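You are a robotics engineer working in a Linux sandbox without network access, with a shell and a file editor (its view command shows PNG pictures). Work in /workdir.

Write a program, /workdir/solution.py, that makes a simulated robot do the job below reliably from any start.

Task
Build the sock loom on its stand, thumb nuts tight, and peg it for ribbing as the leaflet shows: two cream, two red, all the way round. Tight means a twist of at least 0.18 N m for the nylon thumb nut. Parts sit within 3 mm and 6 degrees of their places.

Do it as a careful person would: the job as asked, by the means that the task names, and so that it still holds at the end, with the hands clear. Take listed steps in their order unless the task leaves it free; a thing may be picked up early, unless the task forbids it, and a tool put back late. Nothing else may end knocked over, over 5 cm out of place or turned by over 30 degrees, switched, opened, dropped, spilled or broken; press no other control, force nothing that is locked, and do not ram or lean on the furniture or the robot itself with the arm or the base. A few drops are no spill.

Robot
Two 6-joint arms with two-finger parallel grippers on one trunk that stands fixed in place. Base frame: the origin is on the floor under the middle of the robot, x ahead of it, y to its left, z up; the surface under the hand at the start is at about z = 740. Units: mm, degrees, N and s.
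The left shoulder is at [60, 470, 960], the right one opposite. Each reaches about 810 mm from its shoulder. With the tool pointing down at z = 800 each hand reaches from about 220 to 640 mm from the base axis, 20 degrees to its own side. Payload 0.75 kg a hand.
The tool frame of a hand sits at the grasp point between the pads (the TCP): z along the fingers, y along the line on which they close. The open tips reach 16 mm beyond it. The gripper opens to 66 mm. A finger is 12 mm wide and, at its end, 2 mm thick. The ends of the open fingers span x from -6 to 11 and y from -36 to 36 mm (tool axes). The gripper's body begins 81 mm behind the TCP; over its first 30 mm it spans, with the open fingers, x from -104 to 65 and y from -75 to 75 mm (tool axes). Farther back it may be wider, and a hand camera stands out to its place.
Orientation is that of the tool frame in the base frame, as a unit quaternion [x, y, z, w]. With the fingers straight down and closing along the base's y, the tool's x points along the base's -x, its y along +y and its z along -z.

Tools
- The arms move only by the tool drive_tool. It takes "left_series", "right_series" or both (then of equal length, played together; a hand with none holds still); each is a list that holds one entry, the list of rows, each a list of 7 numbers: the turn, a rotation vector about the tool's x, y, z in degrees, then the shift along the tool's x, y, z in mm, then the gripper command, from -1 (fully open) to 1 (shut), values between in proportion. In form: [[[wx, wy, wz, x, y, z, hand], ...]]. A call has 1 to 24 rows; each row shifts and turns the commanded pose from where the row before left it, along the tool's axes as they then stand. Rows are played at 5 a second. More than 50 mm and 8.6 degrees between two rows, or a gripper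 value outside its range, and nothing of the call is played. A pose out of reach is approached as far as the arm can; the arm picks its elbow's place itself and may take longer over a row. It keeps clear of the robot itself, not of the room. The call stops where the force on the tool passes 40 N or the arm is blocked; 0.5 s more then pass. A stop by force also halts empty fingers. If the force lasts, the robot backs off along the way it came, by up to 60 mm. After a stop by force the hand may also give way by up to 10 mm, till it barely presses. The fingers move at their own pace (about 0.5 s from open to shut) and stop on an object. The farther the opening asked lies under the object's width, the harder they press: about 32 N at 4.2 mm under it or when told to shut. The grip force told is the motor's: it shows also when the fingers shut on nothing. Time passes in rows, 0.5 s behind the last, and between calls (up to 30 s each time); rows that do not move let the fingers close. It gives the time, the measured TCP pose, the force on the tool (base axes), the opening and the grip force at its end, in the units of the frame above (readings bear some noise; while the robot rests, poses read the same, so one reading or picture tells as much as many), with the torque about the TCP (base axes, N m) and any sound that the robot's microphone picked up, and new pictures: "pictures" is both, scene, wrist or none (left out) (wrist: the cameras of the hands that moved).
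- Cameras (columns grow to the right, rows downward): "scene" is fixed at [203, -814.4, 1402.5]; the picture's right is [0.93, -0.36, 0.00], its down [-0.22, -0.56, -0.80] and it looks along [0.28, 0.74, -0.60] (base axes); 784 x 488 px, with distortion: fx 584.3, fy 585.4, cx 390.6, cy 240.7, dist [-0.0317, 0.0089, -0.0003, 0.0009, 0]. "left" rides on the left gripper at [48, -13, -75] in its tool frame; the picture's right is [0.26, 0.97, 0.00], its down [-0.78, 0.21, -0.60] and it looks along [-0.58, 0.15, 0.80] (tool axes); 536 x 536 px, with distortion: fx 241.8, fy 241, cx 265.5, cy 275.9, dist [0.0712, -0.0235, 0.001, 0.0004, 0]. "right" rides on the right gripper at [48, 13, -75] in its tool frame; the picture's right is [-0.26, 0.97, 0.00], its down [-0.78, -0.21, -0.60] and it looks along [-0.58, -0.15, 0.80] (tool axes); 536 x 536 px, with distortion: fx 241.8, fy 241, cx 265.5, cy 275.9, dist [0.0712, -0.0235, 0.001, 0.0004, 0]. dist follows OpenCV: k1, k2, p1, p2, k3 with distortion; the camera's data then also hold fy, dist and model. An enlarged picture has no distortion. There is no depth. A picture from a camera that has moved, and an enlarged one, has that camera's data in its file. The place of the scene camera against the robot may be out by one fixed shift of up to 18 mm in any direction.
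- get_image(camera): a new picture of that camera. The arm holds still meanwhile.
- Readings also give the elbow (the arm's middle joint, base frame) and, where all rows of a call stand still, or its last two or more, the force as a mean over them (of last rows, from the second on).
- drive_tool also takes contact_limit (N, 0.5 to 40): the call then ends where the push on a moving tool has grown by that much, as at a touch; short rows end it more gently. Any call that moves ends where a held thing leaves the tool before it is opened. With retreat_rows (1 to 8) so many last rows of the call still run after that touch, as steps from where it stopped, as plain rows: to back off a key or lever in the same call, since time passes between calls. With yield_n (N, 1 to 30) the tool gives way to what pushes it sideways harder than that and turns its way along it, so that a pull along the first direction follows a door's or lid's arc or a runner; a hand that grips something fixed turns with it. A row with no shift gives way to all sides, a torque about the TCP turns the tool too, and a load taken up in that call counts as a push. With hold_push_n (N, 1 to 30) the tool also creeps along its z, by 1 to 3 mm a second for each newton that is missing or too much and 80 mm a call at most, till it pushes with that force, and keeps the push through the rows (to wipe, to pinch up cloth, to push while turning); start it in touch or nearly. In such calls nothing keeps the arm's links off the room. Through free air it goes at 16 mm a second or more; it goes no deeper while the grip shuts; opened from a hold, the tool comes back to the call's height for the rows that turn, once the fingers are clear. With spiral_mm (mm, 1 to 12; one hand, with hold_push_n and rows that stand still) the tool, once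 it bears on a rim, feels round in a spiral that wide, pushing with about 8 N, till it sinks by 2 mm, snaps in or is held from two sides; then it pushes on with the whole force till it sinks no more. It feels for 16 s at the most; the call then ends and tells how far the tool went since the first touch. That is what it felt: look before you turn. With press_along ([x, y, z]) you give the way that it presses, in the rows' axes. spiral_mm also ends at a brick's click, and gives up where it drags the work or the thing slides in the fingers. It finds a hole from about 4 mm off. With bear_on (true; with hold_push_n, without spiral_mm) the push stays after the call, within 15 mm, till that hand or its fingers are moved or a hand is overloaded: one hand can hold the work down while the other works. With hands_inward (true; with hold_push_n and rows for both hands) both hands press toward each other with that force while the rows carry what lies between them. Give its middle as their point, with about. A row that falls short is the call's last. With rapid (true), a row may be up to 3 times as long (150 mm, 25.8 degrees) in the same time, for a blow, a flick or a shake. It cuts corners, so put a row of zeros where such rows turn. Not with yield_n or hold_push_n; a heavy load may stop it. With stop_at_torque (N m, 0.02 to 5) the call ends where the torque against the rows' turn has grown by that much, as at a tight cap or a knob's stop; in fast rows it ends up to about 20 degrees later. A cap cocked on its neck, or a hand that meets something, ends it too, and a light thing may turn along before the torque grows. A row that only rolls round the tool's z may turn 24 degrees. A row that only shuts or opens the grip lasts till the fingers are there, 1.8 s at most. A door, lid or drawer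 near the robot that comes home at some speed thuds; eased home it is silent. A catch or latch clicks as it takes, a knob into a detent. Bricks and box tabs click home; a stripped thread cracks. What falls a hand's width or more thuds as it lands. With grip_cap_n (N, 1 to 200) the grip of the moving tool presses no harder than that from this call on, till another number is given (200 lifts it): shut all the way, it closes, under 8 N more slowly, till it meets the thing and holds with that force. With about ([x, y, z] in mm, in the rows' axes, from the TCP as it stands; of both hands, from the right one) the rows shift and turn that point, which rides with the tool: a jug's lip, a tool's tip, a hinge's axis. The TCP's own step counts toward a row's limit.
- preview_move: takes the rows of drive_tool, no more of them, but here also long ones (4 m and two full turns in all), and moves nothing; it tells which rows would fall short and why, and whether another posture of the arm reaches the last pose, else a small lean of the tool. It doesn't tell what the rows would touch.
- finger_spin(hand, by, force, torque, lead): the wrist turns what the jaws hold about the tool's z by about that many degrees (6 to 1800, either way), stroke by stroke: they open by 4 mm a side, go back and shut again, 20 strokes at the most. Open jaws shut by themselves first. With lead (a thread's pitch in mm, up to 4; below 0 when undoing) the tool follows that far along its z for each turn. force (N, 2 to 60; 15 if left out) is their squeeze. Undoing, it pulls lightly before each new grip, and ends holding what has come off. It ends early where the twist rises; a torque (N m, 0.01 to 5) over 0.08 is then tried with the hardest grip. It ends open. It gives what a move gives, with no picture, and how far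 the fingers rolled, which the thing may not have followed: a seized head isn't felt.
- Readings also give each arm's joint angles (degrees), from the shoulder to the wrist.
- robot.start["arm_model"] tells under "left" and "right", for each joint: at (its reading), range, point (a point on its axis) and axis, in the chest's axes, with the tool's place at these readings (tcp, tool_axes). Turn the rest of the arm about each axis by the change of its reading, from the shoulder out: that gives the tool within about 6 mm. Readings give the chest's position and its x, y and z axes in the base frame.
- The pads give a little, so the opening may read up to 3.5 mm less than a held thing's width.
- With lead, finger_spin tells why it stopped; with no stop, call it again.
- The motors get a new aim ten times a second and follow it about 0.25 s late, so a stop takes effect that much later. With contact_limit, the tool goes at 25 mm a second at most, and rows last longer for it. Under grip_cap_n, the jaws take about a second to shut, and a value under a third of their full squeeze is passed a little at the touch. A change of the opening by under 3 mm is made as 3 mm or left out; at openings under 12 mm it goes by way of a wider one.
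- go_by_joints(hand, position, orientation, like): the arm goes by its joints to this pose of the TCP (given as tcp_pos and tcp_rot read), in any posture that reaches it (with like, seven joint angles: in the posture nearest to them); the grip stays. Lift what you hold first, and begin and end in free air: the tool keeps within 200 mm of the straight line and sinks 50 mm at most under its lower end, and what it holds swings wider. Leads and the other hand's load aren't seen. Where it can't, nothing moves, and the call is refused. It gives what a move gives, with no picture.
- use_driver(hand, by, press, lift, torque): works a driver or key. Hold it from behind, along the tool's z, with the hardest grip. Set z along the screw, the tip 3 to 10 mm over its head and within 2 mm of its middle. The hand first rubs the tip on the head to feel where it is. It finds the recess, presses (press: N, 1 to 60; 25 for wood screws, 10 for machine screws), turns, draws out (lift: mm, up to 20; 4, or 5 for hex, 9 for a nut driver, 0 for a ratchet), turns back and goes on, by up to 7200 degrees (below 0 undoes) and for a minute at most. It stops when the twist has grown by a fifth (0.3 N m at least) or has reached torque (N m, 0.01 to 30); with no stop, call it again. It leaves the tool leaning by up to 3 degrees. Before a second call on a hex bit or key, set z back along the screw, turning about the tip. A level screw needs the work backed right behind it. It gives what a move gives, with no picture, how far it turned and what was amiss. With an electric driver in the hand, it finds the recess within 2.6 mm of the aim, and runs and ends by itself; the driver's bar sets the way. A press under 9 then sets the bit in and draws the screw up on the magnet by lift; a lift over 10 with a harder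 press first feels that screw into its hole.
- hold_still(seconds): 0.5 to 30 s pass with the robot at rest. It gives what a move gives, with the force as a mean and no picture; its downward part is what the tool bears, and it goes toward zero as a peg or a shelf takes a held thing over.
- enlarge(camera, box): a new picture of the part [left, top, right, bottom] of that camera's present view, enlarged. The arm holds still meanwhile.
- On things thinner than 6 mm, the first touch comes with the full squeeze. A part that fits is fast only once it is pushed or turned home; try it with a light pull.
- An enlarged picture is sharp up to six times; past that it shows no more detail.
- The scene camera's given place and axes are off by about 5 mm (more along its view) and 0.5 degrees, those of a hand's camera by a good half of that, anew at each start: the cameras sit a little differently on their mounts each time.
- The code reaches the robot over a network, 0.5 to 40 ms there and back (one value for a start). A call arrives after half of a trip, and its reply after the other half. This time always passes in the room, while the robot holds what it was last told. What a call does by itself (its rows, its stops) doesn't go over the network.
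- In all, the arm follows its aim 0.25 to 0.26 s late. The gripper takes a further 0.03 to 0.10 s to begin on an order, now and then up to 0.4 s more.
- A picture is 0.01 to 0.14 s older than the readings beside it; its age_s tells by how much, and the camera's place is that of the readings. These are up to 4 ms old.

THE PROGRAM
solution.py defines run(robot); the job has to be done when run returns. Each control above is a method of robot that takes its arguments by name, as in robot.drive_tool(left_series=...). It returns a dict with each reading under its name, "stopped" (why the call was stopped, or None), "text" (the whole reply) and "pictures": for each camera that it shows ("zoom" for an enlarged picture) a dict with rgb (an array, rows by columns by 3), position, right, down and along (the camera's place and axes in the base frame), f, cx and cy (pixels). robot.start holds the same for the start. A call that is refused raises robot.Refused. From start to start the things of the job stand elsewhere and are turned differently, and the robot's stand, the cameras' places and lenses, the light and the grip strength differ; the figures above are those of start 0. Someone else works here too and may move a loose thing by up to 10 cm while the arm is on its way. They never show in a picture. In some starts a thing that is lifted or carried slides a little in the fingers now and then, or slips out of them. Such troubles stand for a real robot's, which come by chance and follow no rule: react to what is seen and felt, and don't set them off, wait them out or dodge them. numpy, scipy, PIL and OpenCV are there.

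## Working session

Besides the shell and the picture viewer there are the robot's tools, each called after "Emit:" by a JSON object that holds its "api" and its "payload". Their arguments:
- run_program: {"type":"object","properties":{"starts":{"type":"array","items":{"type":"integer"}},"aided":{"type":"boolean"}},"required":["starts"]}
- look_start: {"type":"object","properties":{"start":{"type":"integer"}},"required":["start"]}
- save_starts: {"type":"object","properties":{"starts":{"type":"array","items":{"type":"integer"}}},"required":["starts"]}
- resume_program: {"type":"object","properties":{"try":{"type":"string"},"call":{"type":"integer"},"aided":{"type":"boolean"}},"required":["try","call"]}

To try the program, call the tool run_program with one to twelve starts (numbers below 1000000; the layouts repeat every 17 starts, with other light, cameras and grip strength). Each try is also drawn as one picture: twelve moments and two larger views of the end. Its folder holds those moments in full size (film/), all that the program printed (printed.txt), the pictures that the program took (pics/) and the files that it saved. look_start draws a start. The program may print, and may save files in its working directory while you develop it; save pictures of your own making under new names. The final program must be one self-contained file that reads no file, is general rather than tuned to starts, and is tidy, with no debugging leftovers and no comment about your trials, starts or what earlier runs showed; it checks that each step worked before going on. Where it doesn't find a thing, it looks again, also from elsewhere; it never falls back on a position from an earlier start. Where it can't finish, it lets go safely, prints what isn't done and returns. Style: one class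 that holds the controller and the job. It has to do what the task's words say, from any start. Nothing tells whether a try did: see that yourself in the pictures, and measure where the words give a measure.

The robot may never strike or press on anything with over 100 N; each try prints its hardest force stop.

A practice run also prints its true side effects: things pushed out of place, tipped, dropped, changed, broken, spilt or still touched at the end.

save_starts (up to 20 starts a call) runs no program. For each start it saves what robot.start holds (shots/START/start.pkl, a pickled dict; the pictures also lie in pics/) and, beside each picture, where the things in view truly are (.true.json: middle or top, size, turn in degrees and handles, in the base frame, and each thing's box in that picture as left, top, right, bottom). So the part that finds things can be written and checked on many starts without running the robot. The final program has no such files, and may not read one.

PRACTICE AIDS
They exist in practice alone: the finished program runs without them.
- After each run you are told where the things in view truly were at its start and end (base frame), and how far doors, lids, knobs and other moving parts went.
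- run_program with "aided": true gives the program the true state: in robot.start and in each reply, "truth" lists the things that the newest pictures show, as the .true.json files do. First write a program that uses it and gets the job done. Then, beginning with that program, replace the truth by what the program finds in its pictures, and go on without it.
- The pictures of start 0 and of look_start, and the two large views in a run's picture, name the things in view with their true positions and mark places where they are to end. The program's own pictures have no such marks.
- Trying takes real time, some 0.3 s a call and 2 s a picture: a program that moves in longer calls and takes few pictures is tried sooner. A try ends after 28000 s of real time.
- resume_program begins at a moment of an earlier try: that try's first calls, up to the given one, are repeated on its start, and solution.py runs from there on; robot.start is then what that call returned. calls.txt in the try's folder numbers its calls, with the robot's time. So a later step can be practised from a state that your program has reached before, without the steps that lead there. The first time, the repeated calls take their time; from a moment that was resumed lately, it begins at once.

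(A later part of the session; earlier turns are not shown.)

```bash
cd /workdir && cat src/k_class.py
```

```text
# ---------------------------------------------------------------- the robot and the job

OPEN = 66.0
PITCH = 1.0
RUNNING_TWIST, SNUG_TWIST, TIGHT_TWIST = 0.11, 0.14, 0.28
MOST_MOVES, MOST_TROUBLES = 70, 14
SAG = np.array([0, -1.3, -0.5, 0, 0, 0])
FRICTION = np.array([0.28, 0.75, 0.35, 0.1, 0.1, 0.15])
WHOLE_VIEW, TOP_HALVES = (70, 0, 466, 396), ((0, 0, 290, 290), (246, 0, 536, 290))
CALIBRATION_LOOKS = ((0, 20, 0, 340), (0, 20, 70, 290), (50, 30, 0, 280), (0, 40, 0, 320),
                     (-50, 30, 0, 280), (0, 20, -70, 290), (0, 15, 0, 190))
SURVEY_LOOKS = ((-130, 400, 0), (-20, 400, 5), (80, 400, 15), (170, 400, 25),
                (170, 130, 25), (80, 130, 15), (-20, 130, 5), (-130, 130, 0))


class Trouble(Exception):
    """A step did not work."""


def make_seat(shape, place, hosts=(), colour=None):
    """A part's place in the loom, in the stand's frame; once filled it stands for that part."""
    return SimpleNamespace(shape=shape, place=place, hosts=hosts, colour=colour, pose=None, play=np.zeros(2),
                           in_loom=True, filled=False, tight=False)


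def leaflet_steps():
    """The seats of each step: bars, rails, nuts, cream pegs, red pegs."""
    bars = {y: make_seat(BAR, shift(0, 70 * y, 18) @ turn(2, -90 * y)) for y in (1, -1)}
    rails = {x: make_seat(RAIL, shift(36 * x, 0, 28), list(bars.values())) for x in (1, -1)}
    nuts = [make_seat(NUT, shift(36 * x, 76 * y, 48), [bars[y]], "pale") for x in rails for y in bars]
    pegs = [[make_seat(PEG, shift(36 * x, along * y, 34), [rails[x]], colour) for x in rails for along in (12, 36)]
            + [make_seat(PEG, shift(12 * x, -58 * y, 33), [bars[-y]], colour) for x in rails]
            for colour, y in (("pale", 1), ("red", -1))]
    return [list(bars.values()), list(rails.values()), nuts, *pegs]


class LoomBuilder:
    def __init__(self, robot):
        self.robot = robot
        self.readings = robot.start
        self.aim = {hand: read_pose(robot.start, hand) for hand in SIDE}
        self.stated_mount = {hand: inv(self.aim[hand]) @ camera_pose(robot.start["pictures"][hand]) for hand in SIDE}
        self.lens = {hand: [robot.start["pictures"][hand][key] for key in ("f", "cx", "cy")] for hand in SIDE}
        self.mount = dict(self.stated_mount)
        self.offset = {hand: np.zeros(6) for hand in SIDE}
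        self.sag = {hand: SAG for hand in SIDE}
        self.opening = {hand: OPEN for hand in SIDE}
        self.mat_tint = {hand: np.zeros(2, np.float32) for hand in SIDE}
        self.wood_warmth = 0.33
        self.adrift, self.parked, self.busy = set(SIDE), set(), "left"
        self.stand, self.holder, self.held = make_part(STAND, None), None, None
        self.steps = leaflet_steps()
        self.loose, self.sightings = [], []
        self.ground = np.full((MAP_AREA[3] - MAP_AREA[2], MAP_AREA[1] - MAP_AREA[0]), MAT, np.float32)
        self.area, self.surveys = None, 0

    # ------------------------------------------------------------ what is where

    def seats(self):
        return [seat for step in self.steps for seat in step]

    def loom(self):
        """The stand and the parts that are in place on it."""
        return [self.stand] + [seat for seat in self.seats() if seat.filled]

    def things(self, but=()):
        """All parts that are known to lie on the table."""
        return [part for part in self.loom() + [self.holder] + self.loose
                if part is not None and part.pose is not None and not any(part is other for other in but)]

    def place_loom(self, pose):
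        """Takes the stand to be at this pose, and lays out the seats on it, each off by the play of its hosts."""
        self.stand.pose = pose
        for seat in self.seats():
            if seat.hosts and not (seat.filled and seat.shape is RAIL):
                seat.play = np.mean([host.play for host in seat.hosts], 0)
            seat.pose = pose @ shift(*seat.play) @ seat.place

    # ------------------------------------------------------------ moving

    def joints(self, hand):
        """The true joint angles."""
        return read_joints(self.readings, hand) + self.offset[hand]

    def tool(self, hand):
        """The true pose of the tool."""
        return forward(hand, self.joints(hand))[0]

    def aimed(self, hand):
        """The true joint angles that the motors aim at."""
        return backward(hand, self.aim[hand]) + self.offset[hand]

    def play(self, hand, path, **options):
        """Aims the motors at the joint angles of the path, a row for each step."""
        rows, last, stops = [], self.aim[hand], np.array([self.aimed(hand), *path]) - self.offset[hand]
        if not np.isfinite(stops).all():
            raise Trouble("a pose is out of reach")
        for a, b in zip(stops, stops[1:]):
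            step = change_between(last, forward(hand, b)[0])
            count = 1 + int(max(np.linalg.norm(step[:3]) / 46, np.linalg.norm(step[3:]) / 8))
            for pose in forward(hand, np.linspace(a, b, count + 1)[1:])[0]:
                step = change_between(np.eye(4), inv(last) @ pose)
                rows.append(([*step[3:].tolist(), *step[:3].tolist(), 1 - self.opening[hand] / 33], pose))
                last = pose
        self.parked.discard(hand)
        self.busy = hand
        for first in range(0, len(rows), 24):
            batch = rows[first:first + 24]
            self.readings = self.robot.drive_tool(**{hand + "_series": [[row for row, _ in batch]]}, **options)
            self.aim[hand] = batch[-1][1]
            if self.readings["stopped"]:
                self.aim[hand] = read_pose(self.readings, hand)
                self.adrift.add(hand)
                raise Trouble(self.readings["stopped"])

    def follow(self, hand, path, learn=0.7):
        """Takes the joints along the path, allowing for their sag and friction, and learns the sag anew."""
        way, aims = np.zeros(6), []
        for before, q in zip([self.joints(hand), *path], path):
            way = np.where(abs(q - before) > 0.1 / len(path), np.sign(q - before), way)
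            aims.append(q + self.sag[hand] + FRICTION * way)
        self.play(hand, aims)
        sag = self.sag[hand] + learn * np.array([1, 1, 1, 0.5, 0.5, 0.5]) * (path[-1] - self.joints(hand))
        self.sag[hand] = np.clip(sag, SAG - 2, SAG + 2)

    def slide(self, hand, pose, pace=8.0, learn=0.7):
        """Moves the tool straight to the pose, at up to pace mm a row."""
        start = self.tool(hand)
        change = change_between(start, pose)
        count = int(np.ceil(max(np.linalg.norm(change[:3]) / pace, np.linalg.norm(change[3:]) / 5))) + 1
        stride = np.minimum(np.arange(count)[::-1] + 1, 2)
        self.follow(hand, backward(hand, np.array([nudged(start, change * done)
                                                   for done in np.cumsum(stride) / stride.sum()])), learn)

    def travel(self, hand, goal):
        """Moves by the joints to those angles, high enough to clear everything, with the other arm out of the way."""
        if hand in self.adrift:
            self.sag[hand], self.aim[hand] = SAG, forward(hand, self.joints(hand) + SAG - self.offset[hand])[0]
            self.readings = self.robot.go_by_joints(hand=hand, position=self.aim[hand][:3, 3].tolist(),
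                                                    orientation=Rotation.from_matrix(self.aim[hand][:3, :3]).as_quat().tolist())
            self.adrift.remove(hand)
        if not np.isfinite(goal).all():
            raise Trouble("a pose is out of reach")
        start, points = self.joints(hand), gripper_points(self.readings[hand + "_width"])
        if self.held:
            points = np.vstack([points, carried(self.held.pose, lattice(*self.held.shape.boxes[0]))])
        heights = cv2.dilate(height_map(self.ground, self.things()), np.ones((25, 25)))
        for lift in range(0, 31, 2):
            ends = np.array([start, goal]) - [0, lift, 0, 0, 0, 0]
            if headroom(heights, carried(forward(hand, np.linspace(*ends, 40))[0], points)).min() > 15:
                break
        else:
            raise Trouble("there is no free way")
        fine = np.vstack([np.linspace(a, b, 20, endpoint=False) for a, b in zip([start, *ends], [*ends, goal])] + [goal])
        poses = forward(hand, fine)[0]
        steps = change_between(poses[:-1], poses[1:])
        pace = np.repeat([20, 32 if self.held else 42, 20], 20)
        done = np.r_[0, np.cumsum(np.maximum(np.linalg.norm(steps[:, :3], axis=1) / pace,
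                                             np.linalg.norm(steps[:, 3:], axis=1) / 7) + 1e-9)]
        count = int(np.ceil(done[-1])) + 1
        stride = np.minimum(np.minimum(np.arange(count), np.arange(count)[::-1]) + 1, 2)
        marks = np.cumsum(stride) / stride.sum() * done[-1]
        self.follow(hand, np.transpose([np.interp(marks, done, joint) for joint in fine.T]))

    def park(self, hand):
        if hand not in self.parked:
            side = SIDE[hand]
            self.travel(hand, backward(hand, shift(330, -470 * side, 1010) @ turn(2, 10 * side) @ DOWN))
            self.parked.add(hand)

    def reach(self, hand, pose):
        """Brings the tool to the pose, after parking the other arm."""
        self.park("left" if hand == "right" else "right")
        self.travel(hand, backward(hand, pose))

    def set_opening(self, hand, opening):
        if opening != self.opening[hand]:
            self.opening[hand] = opening
            self.play(hand, [self.aimed(hand)])

    def rise(self, hand, height=HOVER):
        """Lifts the tool straight up, as far as the arm reaches."""
        for lift in np.linspace(height, 0, 7):
            pose = shift(z=lift) @ self.tool(hand)
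            if backward(hand, pose)[2] > 16:
                return self.slide(hand, pose, 10, 0.3)

    # ------------------------------------------------------------ looking

    def look(self, hand, box):
        picture = self.robot.enlarge(camera=hand, box=[int(edge) for edge in box])["pictures"]["zoom"]
        tool = self.tool(hand)
        view = make_view(picture, tool @ self.mount[hand], tool, self.readings[hand + "_width"])
        return altered(view, hand=hand, motors=read_joints(self.readings, hand),
                       mat_tint=self.mat_tint[hand], wood_warmth=self.wood_warmth)

    def look_at(self, hand, parts, margin):
        """A view of the parts and that many mm around them."""
        f, *centre = self.lens[hand]
        points = np.vstack([carried(part.pose, lattice(*(part.shape.boxes[0] + [[-margin, -margin, 0], [margin, margin, 0]]), 300))
                            for part in parts])
        pixels = project(SimpleNamespace(camera=self.tool(hand) @ self.mount[hand], f=f, centre=centre), points)[0]
        low, high = np.clip([pixels.min(0) - 8, pixels.max(0) + 8], 0, 536)
        size = max(*(high - low), 120)
        corner = np.clip((low + high - size) / 2, 0, 536 - size)
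        return self.look(hand, [*corner, *(corner + size)])

    def face(self, hand, spot, bearing, tilt, roll, distance, low=11):
        """Brings the camera to that distance from the spot, which it then sees clear of the fingers."""
        for more in range(0, 40, 3):
            pose = (shift(*spot) @ turn(2, bearing) @ turn(1, -tilt - more) @ DOWN @ turn(2, roll)
                    @ shift(*(turn(1, -low)[:3, 2] * -distance - self.mount[hand][:3, 3])))
            if np.isfinite(posture_cost(hand, pose)):
                self.reach(hand, pose)
                return True
        return False

    def find_stand(self, view, area):
        """The stand's pose in a view whose camera may be some degrees off, or None."""
        plain, doubt, fits = against_mat(view), [20, 20, 10, 3, 3, 5], []
        for pose, _ in wooden_candidates(STAND, [plain], area, MAT, 5, step=4, headings=np.arange(-45, 46, 3.0)):
            pose = fit(STAND, pose, [plain], doubt, reaches=(25, 20, 15, 10, 6, 3)).pose
            fits.append(fit(STAND, pose, [view], doubt, reaches=(2.5, 2, 1.5, 1, 1)))
        best = max(fits, key=lambda result: result.share * (result.count > 250))
        return best.pose if best.share > 0.75 and best.count > 250 else None

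    def calibrate(self):
        """Finds the stand and, from views of it, the errors of the joints and the cameras, and the mat's tint."""
        for hand, side in SIDE.items():
            for x, y in ((435, 20), (500, 20), (370, 20), (435, 150), (435, -110)) * 2:
                self.face(hand, (x, y, MAT), 0, 5, -15 * side, 400)
                place = self.find_stand(self.look(hand, (0, 0, 536, 536)), (200, 700, -300, 340))
                if place is not None:
                    break
            else:
                raise Trouble("the stand is not to be seen")
            x, y, _ = place[:3, 3]
            self.stand.pose = shift(x, y, MAT) @ turn(2, heading(place))
            outward, tints = np.degrees(np.arctan2(y - SHOULDER[hand][1], x - SHOULDER[hand][0])), []
            for swing, tilt, roll, distance in CALIBRATION_LOOKS:
                if self.face(hand, (x, y, MAT + 20), outward + swing, tilt, roll, distance):
                    view = self.look(hand, WHOLE_VIEW)
                    pose = self.find_stand(view, (x - 200, x + 200, y - 220, y + 220))
                    if pose is not None:
                        self.note_sighting(view, self.stand, pose)
                        tints.append(view.mat_tint + tints_at(view, carried(pose, frame(112, -130, 130, 0)[:, :3])))
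            if len(tints) < 3:
                raise Trouble("the stand is seen too seldom")
            self.mat_tint[hand] = np.median(np.vstack(tints), axis=0)
        self.adjust([self.stand])

    def learn_table(self):
        """Maps the table, sharpens the calibration on the wooden parts, and takes stock."""
        views, level = self.survey_views(), self.stand.pose[2, 3]
        ground, area = ground_map(views, level)
        wood = [self.stand]
        for shape, count in ((RAIL, 2), (BAR, 2), (HOLDER, 1)):
            wood += find_wooden(shape, count, views, area, level, wood)
        warmth = [tints_at(view, carried(part.pose, [(8, y, part.shape.level) for y in (-68, -56, -20, 0, 20, 56, 68)])) @ [1, -1]
                  for view in views for part in wood[1:] if part.shape is not HOLDER]
        self.wood_warmth = np.median(np.concatenate([[self.wood_warmth], *warmth]))
        self.loose = wood[1:]
        for view, part in product(views, wood):
            self.note_sighting(view, part, part.pose)
        self.adjust(wood)
        self.sightings = []
        for view in views:
            view.camera = forward(view.hand, view.motors + self.offset[view.hand])[0] @ self.mount[view.hand]
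            view.wood_warmth = self.wood_warmth
        self.ground, self.area = ground_map(views, self.stand.pose[2, 3])
        self.take_stock(views)

    def note_sighting(self, view, part, start):
        """Keeps a part's pose as one picture tells it, with the weight that this deserves."""
        seen = fit(part.shape, start, [view], [5, 5, 5, 2, 2, 2], self.things(but=[part]), (3, 2, 1, 1))
        if seen.share > 0.75 and seen.count > 100:
            spread = 4 * inv(seen.information + 1e-3 * np.eye(6)) + np.diag(np.repeat([0.35, 0.08], 3) ** 2)
            self.sightings.append(SimpleNamespace(hand=view.hand, motors=view.motors, part=part,
                                                  pose=inv(view.camera) @ seen.pose,
                                                  weight=np.linalg.cholesky(inv(spread)).T))

    def adjust(self, parts):
        """Finds the joints' offsets, the cameras' mounts and the parts' places that suit all sightings."""
        doubt = np.r_[[1.5, 1.5, 1.5, 3, 2, 5, 3, 3, 3, 0.4, 0.4, 0.4] * 2, [50, 50, 0.5, 10] * len(parts)]

        def unpack(x):
            arms = {hand: (x[12 * i:][:6], nudged(self.stated_mount[hand], x[12 * i + 6:][:6]))
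                    for i, hand in enumerate(SIDE)}
            return arms, [shift(dx, dy, MAT + dz) @ shift(*part.pose[:2, 3]) @ turn(2, heading(part.pose) + spin)
                          for part, (dx, dy, dz, spin) in zip(parts, x[24:].reshape(-1, 4))]

        def misses(x):
            arms, poses = unpack(x)
            found = [x / doubt]
            for hand, (offset, mount) in arms.items():
                seen = [s for s in self.sightings if s.hand == hand]
                told = forward(hand, np.array([s.motors for s in seen]) + offset)[0] @ mount @ [s.pose for s in seen]
                truly = np.array([poses[[id(part) for part in parts].index(id(s.part))] for s in seen])
                found.append(([s.weight for s in seen] @ change_between(truly, told)[..., None]).ravel())
            return np.concatenate(found)

        x = least_squares(misses, np.zeros(len(doubt)), loss="soft_l1").x
        arms, poses = unpack(least_squares(misses, x, loss="cauchy", f_scale=2).x)
        for hand, (offset, mount) in arms.items():
            self.offset[hand], self.mount[hand] = offset, mount
        for part, pose in zip(parts, poses):
            part.pose = pose

    def survey_views(self):
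        """Pictures of the whole table, taken from other places each time."""
        x, y, _ = self.stand.pose[:3, 3]
        further, wider = ((0, 0), (30, 70), (-40, -50))[self.surveys % 3]
        self.surveys += 1
        views = []
        for (hand, side), (ahead, aside, tilt) in product(SIDE.items(), SURVEY_LOOKS):
            if self.face(hand, (x + ahead + further, y - side * (aside + wider), MAT), 0, tilt, -15 * side, 330, low=2):
                views += [self.look(hand, box) for box in TOP_HALVES]
        return views

    def loom_wood(self):
        """The wooden parts of the loom, and the same joined into one."""
        wood = [part for part in self.loom() if part.shape.profile is None]
        return wood, make_part(joined(wood), self.stand.pose)

    def find_loom(self, views):
        """Finds the loom again, even if it has been moved."""
        whole, doubt = self.loom_wood()[1], (5, 5, 2, 0.3, 0.3, 3)
        seen = locate(whole, views, [], doubt, SURVEY_SLACK)
        if seen.share < 0.6:
            starts = wooden_candidates(STAND, views, self.area, whole.pose[2, 3], 4, 3, np.arange(-60, 61, 3.0))
            seen = best_fit(whole.shape, [pose for pose, _ in starts], views, doubt, slack=SURVEY_SLACK)
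        if seen.share < 0.55:
            raise Trouble("the loom is not to be seen")
        self.place_loom(levelled(seen.pose))

    def inspect(self, seat, views, slack=0.001):
        """Sees whether a part sits in the seat, or a nut on its stud; gives the fit."""
        shape, others = seat.shape, nearby(self.things(but=[seat]), seat.pose, 250)
        starts = [shift(z=height) @ seat.pose for height in ((0, 3.5, 7) if shape is NUT else (0, 5))]
        seen = best_fit(shape, starts, views, (0.6, 0.6, 4, 2, 2, 0.01) if on_end(seat) else (2, 2, 3, 2, 2, 2), others, slack)
        off = change_between(seat.pose, seen.pose)
        seat.filled = bool(seen.share > (0.5 if seat.filled and on_end(seat) else 0.7) and np.linalg.norm(off[:2]) < 3
                           and -3 < off[2] < (NUT.entry + 1 if shape is NUT else 3) and np.linalg.norm(off[3:]) < 6)
        seat.tight = seat.tight and seat.filled and off[2] < 3
        return seen

    def take_stock(self, views):
        """Finds where the loom is, which of its seats are filled, and where the loose parts are."""
        self.holder, self.loose = None, []
        self.find_loom(views)
        for step in self.steps:
            for seat in step:
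                self.inspect(seat, views, SURVEY_SLACK)
            if not any(seat.filled for seat in step):
                break
        level = self.ground[cells(self.stand.pose[:3, 3])]
        self.holder = next(iter(find_wooden(HOLDER, 1, views, self.area, level, self.things())), None)
        for shape, colour in ((RAIL, None), (BAR, None), (PEG, "red"), (PEG, "pale"), (NUT, "pale")):
            count = sum(seat.shape is shape and seat.colour == colour and not seat.filled for seat in self.seats())
            if colour:
                self.loose += find_round(shape, colour, count, views, self.area, self.ground, self.things())
            else:
                self.loose += find_wooden(shape, count, views, self.area, level, self.things())

    def measure_loom(self, view, seat, hiding):
        """Brings the loom's pose and the play of the seat's hosts up to date, so that the seat is just where it shows."""
        wood, whole = self.loom_wood()
        seen = locate(whole, [view], hiding + self.things(but=wood), (5, 5, 4, 0.5, 0.5, 2))
        if seen.share < 0.55 or seen.count < 60:
            raise Trouble("the loom is not where it was")
        self.place_loom(seen.pose)
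        for host in seat.hosts:
            own = fit(host.shape, host.pose, [view], (0.7, 0.7, 0.1, 0.1, 0.1, 0.3), hiding + self.things(but=[host]), (1.5, 1, 0.7))
            if own.share > 0.6 and own.count > 40:
                host.play = np.clip((inv(seen.pose) @ own.pose - host.place)[:2, 3], -2, 2)
        pivot = shift(*seat.place[:3, 3])
        self.place_loom(levelled(seen.pose @ pivot) @ inv(pivot))

    def measure_held(self, hand, view):
        """Brings the held part's pose in the tool's frame up to date, from all views of it since it last slid."""
        held, view = self.held, altered(view, camera=self.mount[hand], free=view.between)
        swing = 2 if held.shape.profile is None else 6
        starts = [shift(3.5, 0, 9) @ turn(1, angle * swing) @ shift(x - 3.5, 0, z - 9) @ held.pose
                  for angle in (0, 2, -2, 4, -4) for x, z in ((0, 0), (0, 5), (4, 0), (-4, 0))]
        doubt = (2, 0.7, 2, 1, swing / 2, 1)
        seen = best_fit(held.shape, starts, [view], doubt)
        (before, depth), (now, _) = (project(view, carried(pose, held.shape.boxes[0])) for pose in (held.pose, seen.pose))
        if seen.share > 0.6 and (np.linalg.norm(now - before, axis=1) * depth / view.f).max() > 1.5:
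            held.pose, held.views = seen.pose, []
        held.views = held.views[-3:] + [view]
        seen = fit(held.shape, held.pose, held.views, doubt, reaches=(1.5, 1, 0.7, 0.5))
        if seen.share < 0.45:
            raise Trouble(f"the {held.shape.name} is not as it should be in the fingers")
        held.pose = seen.pose
```

```bash
cd /workdir && cat src/l_job.py src/y_run.py src/z_dev.py
```

```text
    def sight(self, hand, seat):
        """Measures the held part and its seat in one picture."""
        view = self.look_at(hand, [self.carried_part(hand), seat], 30)
        self.measure_held(hand, view)
        hiding = [self.carried_part(hand)]
        if seat.in_loom:
            self.measure_loom(view, seat, hiding)
        elif seat.hosts:
            seen = locate(self.holder, [view], hiding + self.things(but=[self.holder]), (4, 4, 3, 0.5, 0.5, 2))
            if seen.share < 0.6:
                raise Trouble("the peg holder is not where it was")
            self.holder.pose, seat.pose = seen.pose, levelled(seen.pose @ seat.place)

    # ------------------------------------------------------------ taking and leaving

    def carried_part(self, hand):
        return make_part(self.held.shape, self.tool(hand) @ self.held.pose)

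    def over_seat(self, seat, height):
        """The tool's pose that holds the part that high over the seat."""
        return shift(z=height) @ seat.pose @ inv(self.held.pose)

    def off_seat(self, hand, seat):
        """How far beside the seat the held part is, and how high over it."""
        x, y, z = (self.carried_part(hand).pose - seat.pose)[:3, 3]
        return np.hypot(x, y), z

    def settle(self, hand, pose, within=1.5):
        """Slides to the pose, and again while the tool is still off it."""
        for _ in range(3):
            self.slide(hand, pose, 6)
            if np.linalg.norm(self.tool(hand)[:3, 3] - pose[:3, 3]) < within:
                break

    def approach(self, move):
        """Finds the part again from close by; tells whether it is still where the move was planned for."""
        hand, part, planned = move.hand, move.part, move.part.pose
        self.reach(hand, shift(z=HOVER) @ planned @ move.take)
        self.set_opening(hand, OPEN)
        for _ in range(2):
            view, others = self.look_at(hand, [part], 20), self.things(but=[part])
            guesses = [part] + [altered(part, pose=planned @ NUT_FLIPPED)] * (part.shape is NUT and on_end(part))
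            seen = best_of([locate(guess, [view], others, (4, 4, 2.5, 0.7, 0.7, 5)) for guess in guesses])
            red = part.shape is PEG and colour_share(make_part(PEG, seen.pose, "red"), [view], others) > 0.5
            if seen.share > 0.6 and red == (part.colour == "red"):
                part.pose = seen.pose
                return np.linalg.norm((seen.pose - planned)[:3, 3]) < 6
            self.slide(hand, self.tool(hand) @ shift(15, 0, -10))
        raise Trouble(f"the {part.shape.name} is not where it was")

    def take(self, move):
        """Grips the part and lifts it."""
        hand, shape, goal = move.hand, move.part.shape, move.part.pose @ move.take
        self.opening[hand] = shape.opening
        self.slide(hand, shift(z=40) @ goal)
        self.slide(hand, shift(z=22) @ goal)
        self.settle(hand, goal)
        self.set_opening(hand, 0)
        if not shape.width - 6 < self.readings[hand + "_width"] < shape.width + 1.5:
            raise Trouble(f"the fingers missed the {shape.name}")
        self.loose = [part for part in self.loose if part is not move.part]
        self.held = SimpleNamespace(shape=shape, pose=inv(move.leave), views=[], origin=goal)
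        self.rise(hand)

    def lower_into(self, hand, seat):
        """Lowers the held part past the seat's rim; where it lands on the rim, lifts it and aims anew."""
        entry = seat.shape.entry
        for attempt in range(12):
            self.slide(hand, self.over_seat(seat, entry + 8))
            if attempt % 2 == 0:
                self.sight(hand, seat)
            self.settle(hand, self.over_seat(seat, entry + 4), 1.0)
            self.slide(hand, self.over_seat(seat, entry - 6), 3, learn=0)
            if seat.shape is NUT:
                self.swing(hand, shift(z=entry - 5.5) @ seat.pose, inv(self.held.pose), 0, 60)
                self.sight(hand, seat)
            beside, height = self.off_seat(hand, seat)
            if (beside < 1.5 and height < entry) if seat.shape is NUT else height < entry - 3:
                return
        raise Trouble(f"the {seat.shape.name} does not go in")

    def push_home(self, hand, seat):
        for beyond in (4, 9, 16):
            self.slide(hand, self.over_seat(seat, -beyond), 5, learn=0)
            if self.off_seat(hand, seat)[1] < 1.2:
                break

    def let_go(self, hand):
        """Takes the push off what is held, opens the fingers a little and lifts them clear."""
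        self.held = None
        self.follow(hand, [self.joints(hand)], learn=0)
        if self.opening[hand] == 0:
            self.set_opening(hand, min(self.readings[hand + "_width"] + 11, OPEN))
        self.rise(hand)

    def confirm(self, hand, seat):
        """Checks that the part sits in its seat; one that sits askew counts as loose again."""
        self.set_opening(hand, OPEN)
        view = self.look_at(hand, [seat], 30)
        self.measure_loom(view, seat, [seat])
        seat.filled = True
        seen = self.inspect(seat, [view])
        if seat.filled and not on_end(seat):
            seat.play = np.clip((inv(self.stand.pose) @ seen.pose - seat.place)[:2, 3], -2, 2)
            self.place_loom(self.stand.pose)
        elif not seat.filled and seen.share > 0.75 and seat.shape is not NUT:
            self.loose.append(make_part(seat.shape, seen.pose, seat.colour))
        elif not seat.filled:
            raise Trouble(f"the {seat.shape.name} is not in its seat")

    def put(self, hand, seat):
        """Brings the held part to a seat of the loom or to a rest, and leaves it there."""
        self.reach(hand, self.over_seat(seat, HOVER))
        self.sight(hand, seat)
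        if seat.in_loom or seat.hosts:
            self.lower_into(hand, seat)
        else:
            self.slide(hand, self.over_seat(seat, 10))
            self.slide(hand, self.over_seat(seat, -2), 4, learn=0)
        if seat.shape is not NUT and (seat.in_loom or seat.hosts):
            self.push_home(hand, seat)
        self.let_go(hand)

    # ------------------------------------------------------------ the nuts

    def swing(self, hand, pose, hold, start, end, learn=0.0):
        """Turns the tool clockwise about a nut at that pose, from one angle to the other; gives the twist then felt."""
        angles = np.linspace(start, end, 2 + int(abs(end - start) / 7.5))[1:]
        self.follow(hand, backward(hand, pose @ turn(2, -angles) @ hold), learn)
        return self.readings[hand + "_torque"][2]

    def tighten(self, seat):
        """Runs a nut down its stud, stroke by stroke and in ever smaller steps, till it holds against the twist."""
        cost = grip_costs(NUT, seat.pose, self.maps_without([seat]))
        lengths = stroke_lengths(cost)
        best = np.unravel_index((lengths - 6 * np.minimum(cost, 99)).argmax(), cost.shape)
        hand, hold, length = list(SIDE)[best[0]], NUT.spins[best[2]] @ NUT.grips[best[1]], lengths[best]
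        if length < 30:
            raise Trouble("there is no room to turn a nut")
        self.opening[hand] = NUT.opening
        self.reach(hand, shift(z=HOVER) @ seat.pose @ hold)
        nut = make_part(NUT, shift(z=4) @ seat.pose)
        self.slide(hand, shift(z=24) @ nut.pose @ hold)
        turned, seen_at, twists = 0, -360, [RUNNING_TWIST] * 5
        while not seat.tight:
            if turned > 9 * 360:
                raise Trouble("a nut does not get tight")
            if turned - seen_at > 250:
                seen = locate(nut, [self.look_at(hand, [nut], 10)], self.things(but=[seat]), (3, 3, 3, 0.3, 0.3, 0))
                if seen.share < 0.6:
                    raise Trouble("a nut is not on its stud")
                nut.pose, seen_at = shift(*(seen.pose - nut.pose)[:3, 3]) @ nut.pose, turned
            self.settle(hand, nut.pose @ hold)
            self.set_opening(hand, 0)
            if abs(self.readings[hand + "_width"] - NUT.width + 1) > 3.5:
                raise Trouble("the fingers missed a nut")
            angle = 0
            while angle < length and not seat.tight:
                step = min(6 if max(twists[-2:]) - np.median(twists) > SNUG_TWIST else 22, length - angle)
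                nut.pose = shift(z=-PITCH * step / 360) @ nut.pose
                twists.append(self.swing(hand, nut.pose, hold, angle, angle + step))
                angle, turned = angle + step, turned + step
                before, now = twists[-2:] - np.median(twists)
                seat.tight = bool(now > TIGHT_TWIST and before > SNUG_TWIST and nut.pose[2, 3] - seat.pose[2, 3] < 3)
            self.set_opening(hand, NUT.opening)
            if not seat.tight:
                self.swing(hand, nut.pose, hold, angle, 0, learn=0.5)
        self.rise(hand)
        self.confirm(hand, seat)

    # ------------------------------------------------------------ the job

    def maps_without(self, parts):
        return swollen(height_map(self.ground, self.things(but=parts)))

    def rests(self, shape):
        """Free places where a part can be put down to be gripped anew."""
        x, y, z = self.stand.pose[:3, 3]
        spots = [(x - 128, aside) for aside in range(-160, 161, 40)]
        spots += [(x + ahead, y + aside) for ahead in (-60, 20) for aside in (-200, 200)]
        ways = [turn(2, angle) @ getattr(shape, "lying", np.eye(4)) for angle in range(0, 360, 45)]
        poses = [shift(*spot, z) @ way for spot in spots for way in ways + [np.eye(4)] * (shape is NUT)]
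        heights = height_map(self.ground, self.things())
        uneven = cv2.morphologyEx(heights, cv2.MORPH_GRADIENT, disc(9)) + abs(heights - z) > 4
        free = [SimpleNamespace(shape=shape, pose=pose, in_loom=False, hosts=[], cost=4 * (lean(pose) > 45))
                for pose in poses if not uneven[cells(carried(pose, lattice(*shape.boxes[0])))].any()]
        if shape is PEG and self.holder:
            holes = [shift(x, y, HOLDER.level - TENON) for x, y, _ in HOLDER.holes]
            free += [SimpleNamespace(shape=PEG, place=place, pose=levelled(self.holder.pose @ place), in_loom=False,
                                     hosts=[self.holder], cost=2)
                     for place in holes if not nearby(self.loose, self.holder.pose @ place, 18)]
        return free

    def choose(self, seats):
        """The first move toward filling one of the seats, the farthest first."""
        shape, colour = seats[0].shape, seats[0].colour
        parts = [part for part in self.loose if part.shape is shape and part.colour == colour]
        if not parts:
            raise Trouble(f"no {shape.name} is to be seen")
        for seat in sorted(seats, key=lambda seat: -seat.place[0, 3]):
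            move = first_move(parts, seat, self.rests(shape), self.maps_without)
            if np.isfinite(move.cost):
                return move
        raise Trouble(f"no {shape.name} can be brought to its seat")

    def work(self):
        """Does the next piece of the job, in the leaflet's order; tells whether there was one."""
        for step in self.steps:
            slack = [seat for seat in step if seat.shape is NUT and seat.filled and not seat.tight]
            empty = [seat for seat in step if not seat.filled]
            if slack:
                self.tighten(slack[0])
            elif empty:
                move = self.choose(empty)
                if self.approach(move):
                    self.take(move)
                    self.put(move.hand, move.seat)
                    if move.seat.in_loom:
                        self.confirm(move.hand, move.seat)
                    else:
                        self.loose.append(make_part(move.part.shape, move.seat.pose, move.part.colour))
            if slack or empty:
                return True
        return False

    def back_off(self):
        """Puts back what is still held, and lifts the hand clear."""
        hand = self.busy
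        if self.held and self.held.origin is not None and self.readings[hand + "_width"] > 3:
            origin, self.held.origin = self.held.origin, None
            self.rise(hand)
            self.reach(hand, shift(z=HOVER) @ origin)
            self.slide(hand, origin, 6, learn=0)
        self.let_go(hand)

    def undone(self):
        """What the job still lacks, in words."""
        lacks = [f"a {'red ' * (seat.colour == 'red')}{seat.shape.name} is not {'tight' if seat.filled else 'in place'}"
                 for seat in self.seats() if not seat.filled or (seat.shape is NUT and not seat.tight)]
        return [f"{lack} ({lacks.count(lack)}x)" for lack in dict.fromkeys(lacks)]

    def build(self):
        """Works till a last look over the table finds nothing left to do; after trouble it takes stock anew."""
        moves, troubles, troubled = 0, 0, False
        while moves < MOST_MOVES and troubles < MOST_TROUBLES:
            try:
                if troubled:
                    self.back_off()
                    troubled = False
                if self.area is None:
                    self.calibrate()
                    self.learn_table()
                else:
                    self.take_stock(self.survey_views())
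                if not self.undone():
                    break
                while moves < MOST_MOVES and self.work():
                    moves += 1
            except (Trouble, self.robot.Refused) as trouble:
                print("Trouble:", trouble)
                troubles, troubled = troubles + 1, True
        self.withdraw(troubled)
        print("Not done: " + "; ".join(self.undone()) if self.undone() else "The loom is built and pegged.")

    def withdraw(self, troubled):
        """Lets go and takes both hands out of the way, as far as that can be done."""
        for action in [self.back_off] * troubled + [lambda: self.park(self.busy), *(partial(self.park, hand) for hand in SIDE)]:
            try:
                action()
            except (Trouble, self.robot.Refused) as trouble:
                print("Trouble:", trouble)


def run(robot):
    LoomBuilder(robot).build()


import pickle, time, base64, zlib, traceback, io
np.set_printoptions(precision=2,suppress=True,linewidth=170)
class Spy:
    def __init__(s,robot,n=0): s._r=robot; s.start=robot.start; s.Refused=robot.Refused; s.log=[]; s.n=n
    def __getattr__(s,name):
        f=getattr(s._r,name)
        def g(**k):
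            try: r=f(**k)
            finally: s.n+=1
            s.log.append(dict(n=s.n,name=name,res={a:b for a,b in r.items() if a not in('pictures','text')}))
            more=[l for l in r.get('text','').split('\n') if any(w in l.lower() for w in('sound','thud','click','crack','heard'))]
            if more: say(s.n,'SOUND',more)
            return r
        return g
LOG=open('log.txt','w')
def say(*a): print(*a,file=LOG,flush=True)
SHAPES={s.name:s for s in (STAND,BAR,RAIL,HOLDER,PEG,NUT)}
class Pk(pickle.Pickler):
    def persistent_id(s,o): return o.name if any(o is v for v in SHAPES.values()) else None
class Un(pickle.Unpickler):
    def persistent_load(s,n): return SHAPES[n]
def pdump(o):
    f=io.BytesIO(); Pk(f).dump(o); return f.getvalue()
def pload(b): return Un(io.BytesIO(b)).load()
FITS=[]
_best_fit=best_fit
def best_fit(shape,starts,views,doubt,others=(),slack=0.001):
    r=_best_fit(shape,starts,views,doubt,others,slack); ch=change_between(starts[0],r.pose); held=views[0].free is views[0].between
    say(f'    fit {"held " if held else ""}{shape.name} v{views[0].n}{"+"*(len(views)>1)} {r.share:.2f}/{r.count}',np.round(ch,1))
    T=views[0].toolpose if held else np.eye(4)
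    if len(views)==1: FITS.append((views[0].n,shape,T@starts[0],T@r.pose,[make_part(o.shape,o.pose) for o in others],doubt,held or None))
    return r
_Trouble=Trouble
class Trouble(_Trouble):
    def __init__(s,m): super().__init__(m); say('TROUBLE',m,'<',' < '.join(f.name for f in traceback.extract_stack()[-2:-9:-1]))
def pp(p): return f'{p.shape.name[:4]}{"R" if p.colour=="red" else ""}({p.pose[0,3]:.0f},{p.pose[1,3]:.0f},{p.pose[2,3]:.0f})'+(f'L{lean(p.pose):.0f}' if lean(p.pose)>5 else '')
class Dev(LoomBuilder):
    def __init__(s,robot,state=None,n=0):
        if state is None: super().__init__(Spy(robot))
        else:
            super().__init__(SimpleNamespace(start=dict(robot.start,pictures={h:dict(position=[0,0,0],right=[1,0,0],down=[0,1,0],along=[0,0,1],f=1,cx=1,cy=1) for h in SIDE})))
            st=pload(zlib.decompress(base64.b85decode(state))); vars(s).update(st)
            s.robot=Spy(robot,st.get('ncall',n)); s.readings=robot.start
        s.views=[]; s.trace=[]; s.quiet=False
    def look(s,hand,box):
        v=super().look(hand,box); v.truth=s.robot.log[-1]['res'].get('truth'); v.n=s.robot.n; v.toolpose=s.tool(hand)
        s.views.append(SimpleNamespace(**{k:a for k,a in vars(v).items() if k not in('tone','likeness','rgb','free','between')},tool=s.tool(hand),width=s.readings[hand+'_width'],
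            png=cv2.imencode('.jpg',v.rgb,[cv2.IMWRITE_JPEG_QUALITY,96,cv2.IMWRITE_JPEG_SAMPLING_FACTOR,cv2.IMWRITE_JPEG_SAMPLING_FACTOR_444])[1])); return v
    def play(s,hand,path,**o):
        try: super().play(hand,path,**o)
        except _Trouble as e: say('STOP',s.robot.n,s.readings.get('text','')[-300:].replace('\n',' | ')); raise
        r=s.readings; s.trace.append((s.robot.n,hand,s.aimed(hand),s.joints(hand),r[hand+'_wrist_force'],r[hand+'_torque'],s.sag[hand]))
    def slide(s,h,pose,*a,**k):
        super().slide(h,pose,*a,**k)
        if not s.quiet: s.tell(h,'slide',pose)
    def tell(s,h,tag,target=None):
        r=s.readings
        say(f'  {s.robot.n} {tag} z={s.tool(h)[2,3]:.1f} F',np.round(r[h+'_wrist_force']),'w',r[h+'_width'],'' if target is None else np.round(change_between(target,s.tool(h)),1))
    def choose(s,seats):
        m=super().choose(seats)
        say(f'MOVE n={s.robot.n} t={s.readings["time"]:.0f}',pp(m.part),'->','seat' if m.seat.in_loom else 'rest',m.seat.pose[:3,3].round(),m.hand,round(m.cost,1),'tilt',round(180-lean(m.part.pose@m.take)),round(180-lean(m.seat.pose@m.leave)),'grip',m.take[:3,3].round()); return m
    def off_seat(s,h,seat):
        r=super().off_seat(h,seat); say('    off',np.round(r,1)); return r
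    def measure_held(s,h,v):
        p=s.held.pose; super().measure_held(h,v); say('    held',len(s.held.views),np.round(change_between(p,s.held.pose),1))
    def swing(s,h,pose,hold,a,b,learn=0.0):
        t=super().swing(h,pose,hold,a,b,learn)
        if s.quiet and b>a: s.tw.append(round(t*100))
        elif s.quiet: say(f'  {s.robot.n} stroke z={pose[2,3]-s.nutz:.1f}',*s.tw); s.tw=[]
        return t
    def tighten(s,seat):
        say(f'TIGHTEN n={s.robot.n} t={s.readings["time"]:.0f}',seat.pose[:3,3].round()); s.quiet=True; s.tw=[]; s.nutz=seat.pose[2,3]
        try: super().tighten(seat)
        finally: s.quiet=False; say('  LAST',s.busy,*s.tw)
    def confirm(s,h,seat):
        super().confirm(h,seat); say('  CONFIRM',seat.filled)
    def adjust(s,parts):
        super().adjust(parts); say('ADJUST',len(s.sightings),s.offset,pp(s.stand))
    def take_stock(s,views):
        t=time.time(); super().take_stock(views)
        say(f'STOCK n={s.robot.n} t={s.readings["time"]:.0f} cpu={time.time()-t:.0f}',' '.join(''.join('T' if x.tight else 'x' if x.filled else '.' for x in st) for st in s.steps),pp(s.stand),round(heading(s.stand.pose),1),s.holder and pp(s.holder),len(s.loose),*map(pp,s.loose))
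    def work(s):
        s.checkpoint(); return super().work()
    def state(s): return {k:a for k,a in vars(s).items() if k not in('robot','views','trace','readings')}|dict(ncall=s.robot.n)
    def checkpoint(s):
        open(f'ck{s.robot.n}.pkl','wb').write(zlib.compress(pdump(s.state())))
    def dump(s,name='dump.pkl'):
        s.held=None
        open(name,'wb').write(zlib.compress(pdump(s.state()|dict(log=s.robot.log,views=s.views,trace=s.trace,fits=FITS,readings={k:v for k,v in s.readings.items() if k!='pictures'})),1))
def run(robot):
    b=Dev(robot,globals().get('STATE')); t=time.time()
    try: b.build()
    except Exception: say('CRASH',traceback.format_exc()); print('CRASH')
    finally: say(f'END n={b.robot.n} t={b.readings["time"]:.0f} real={time.time()-t:.0f}',b.undone()); b.dump()
```

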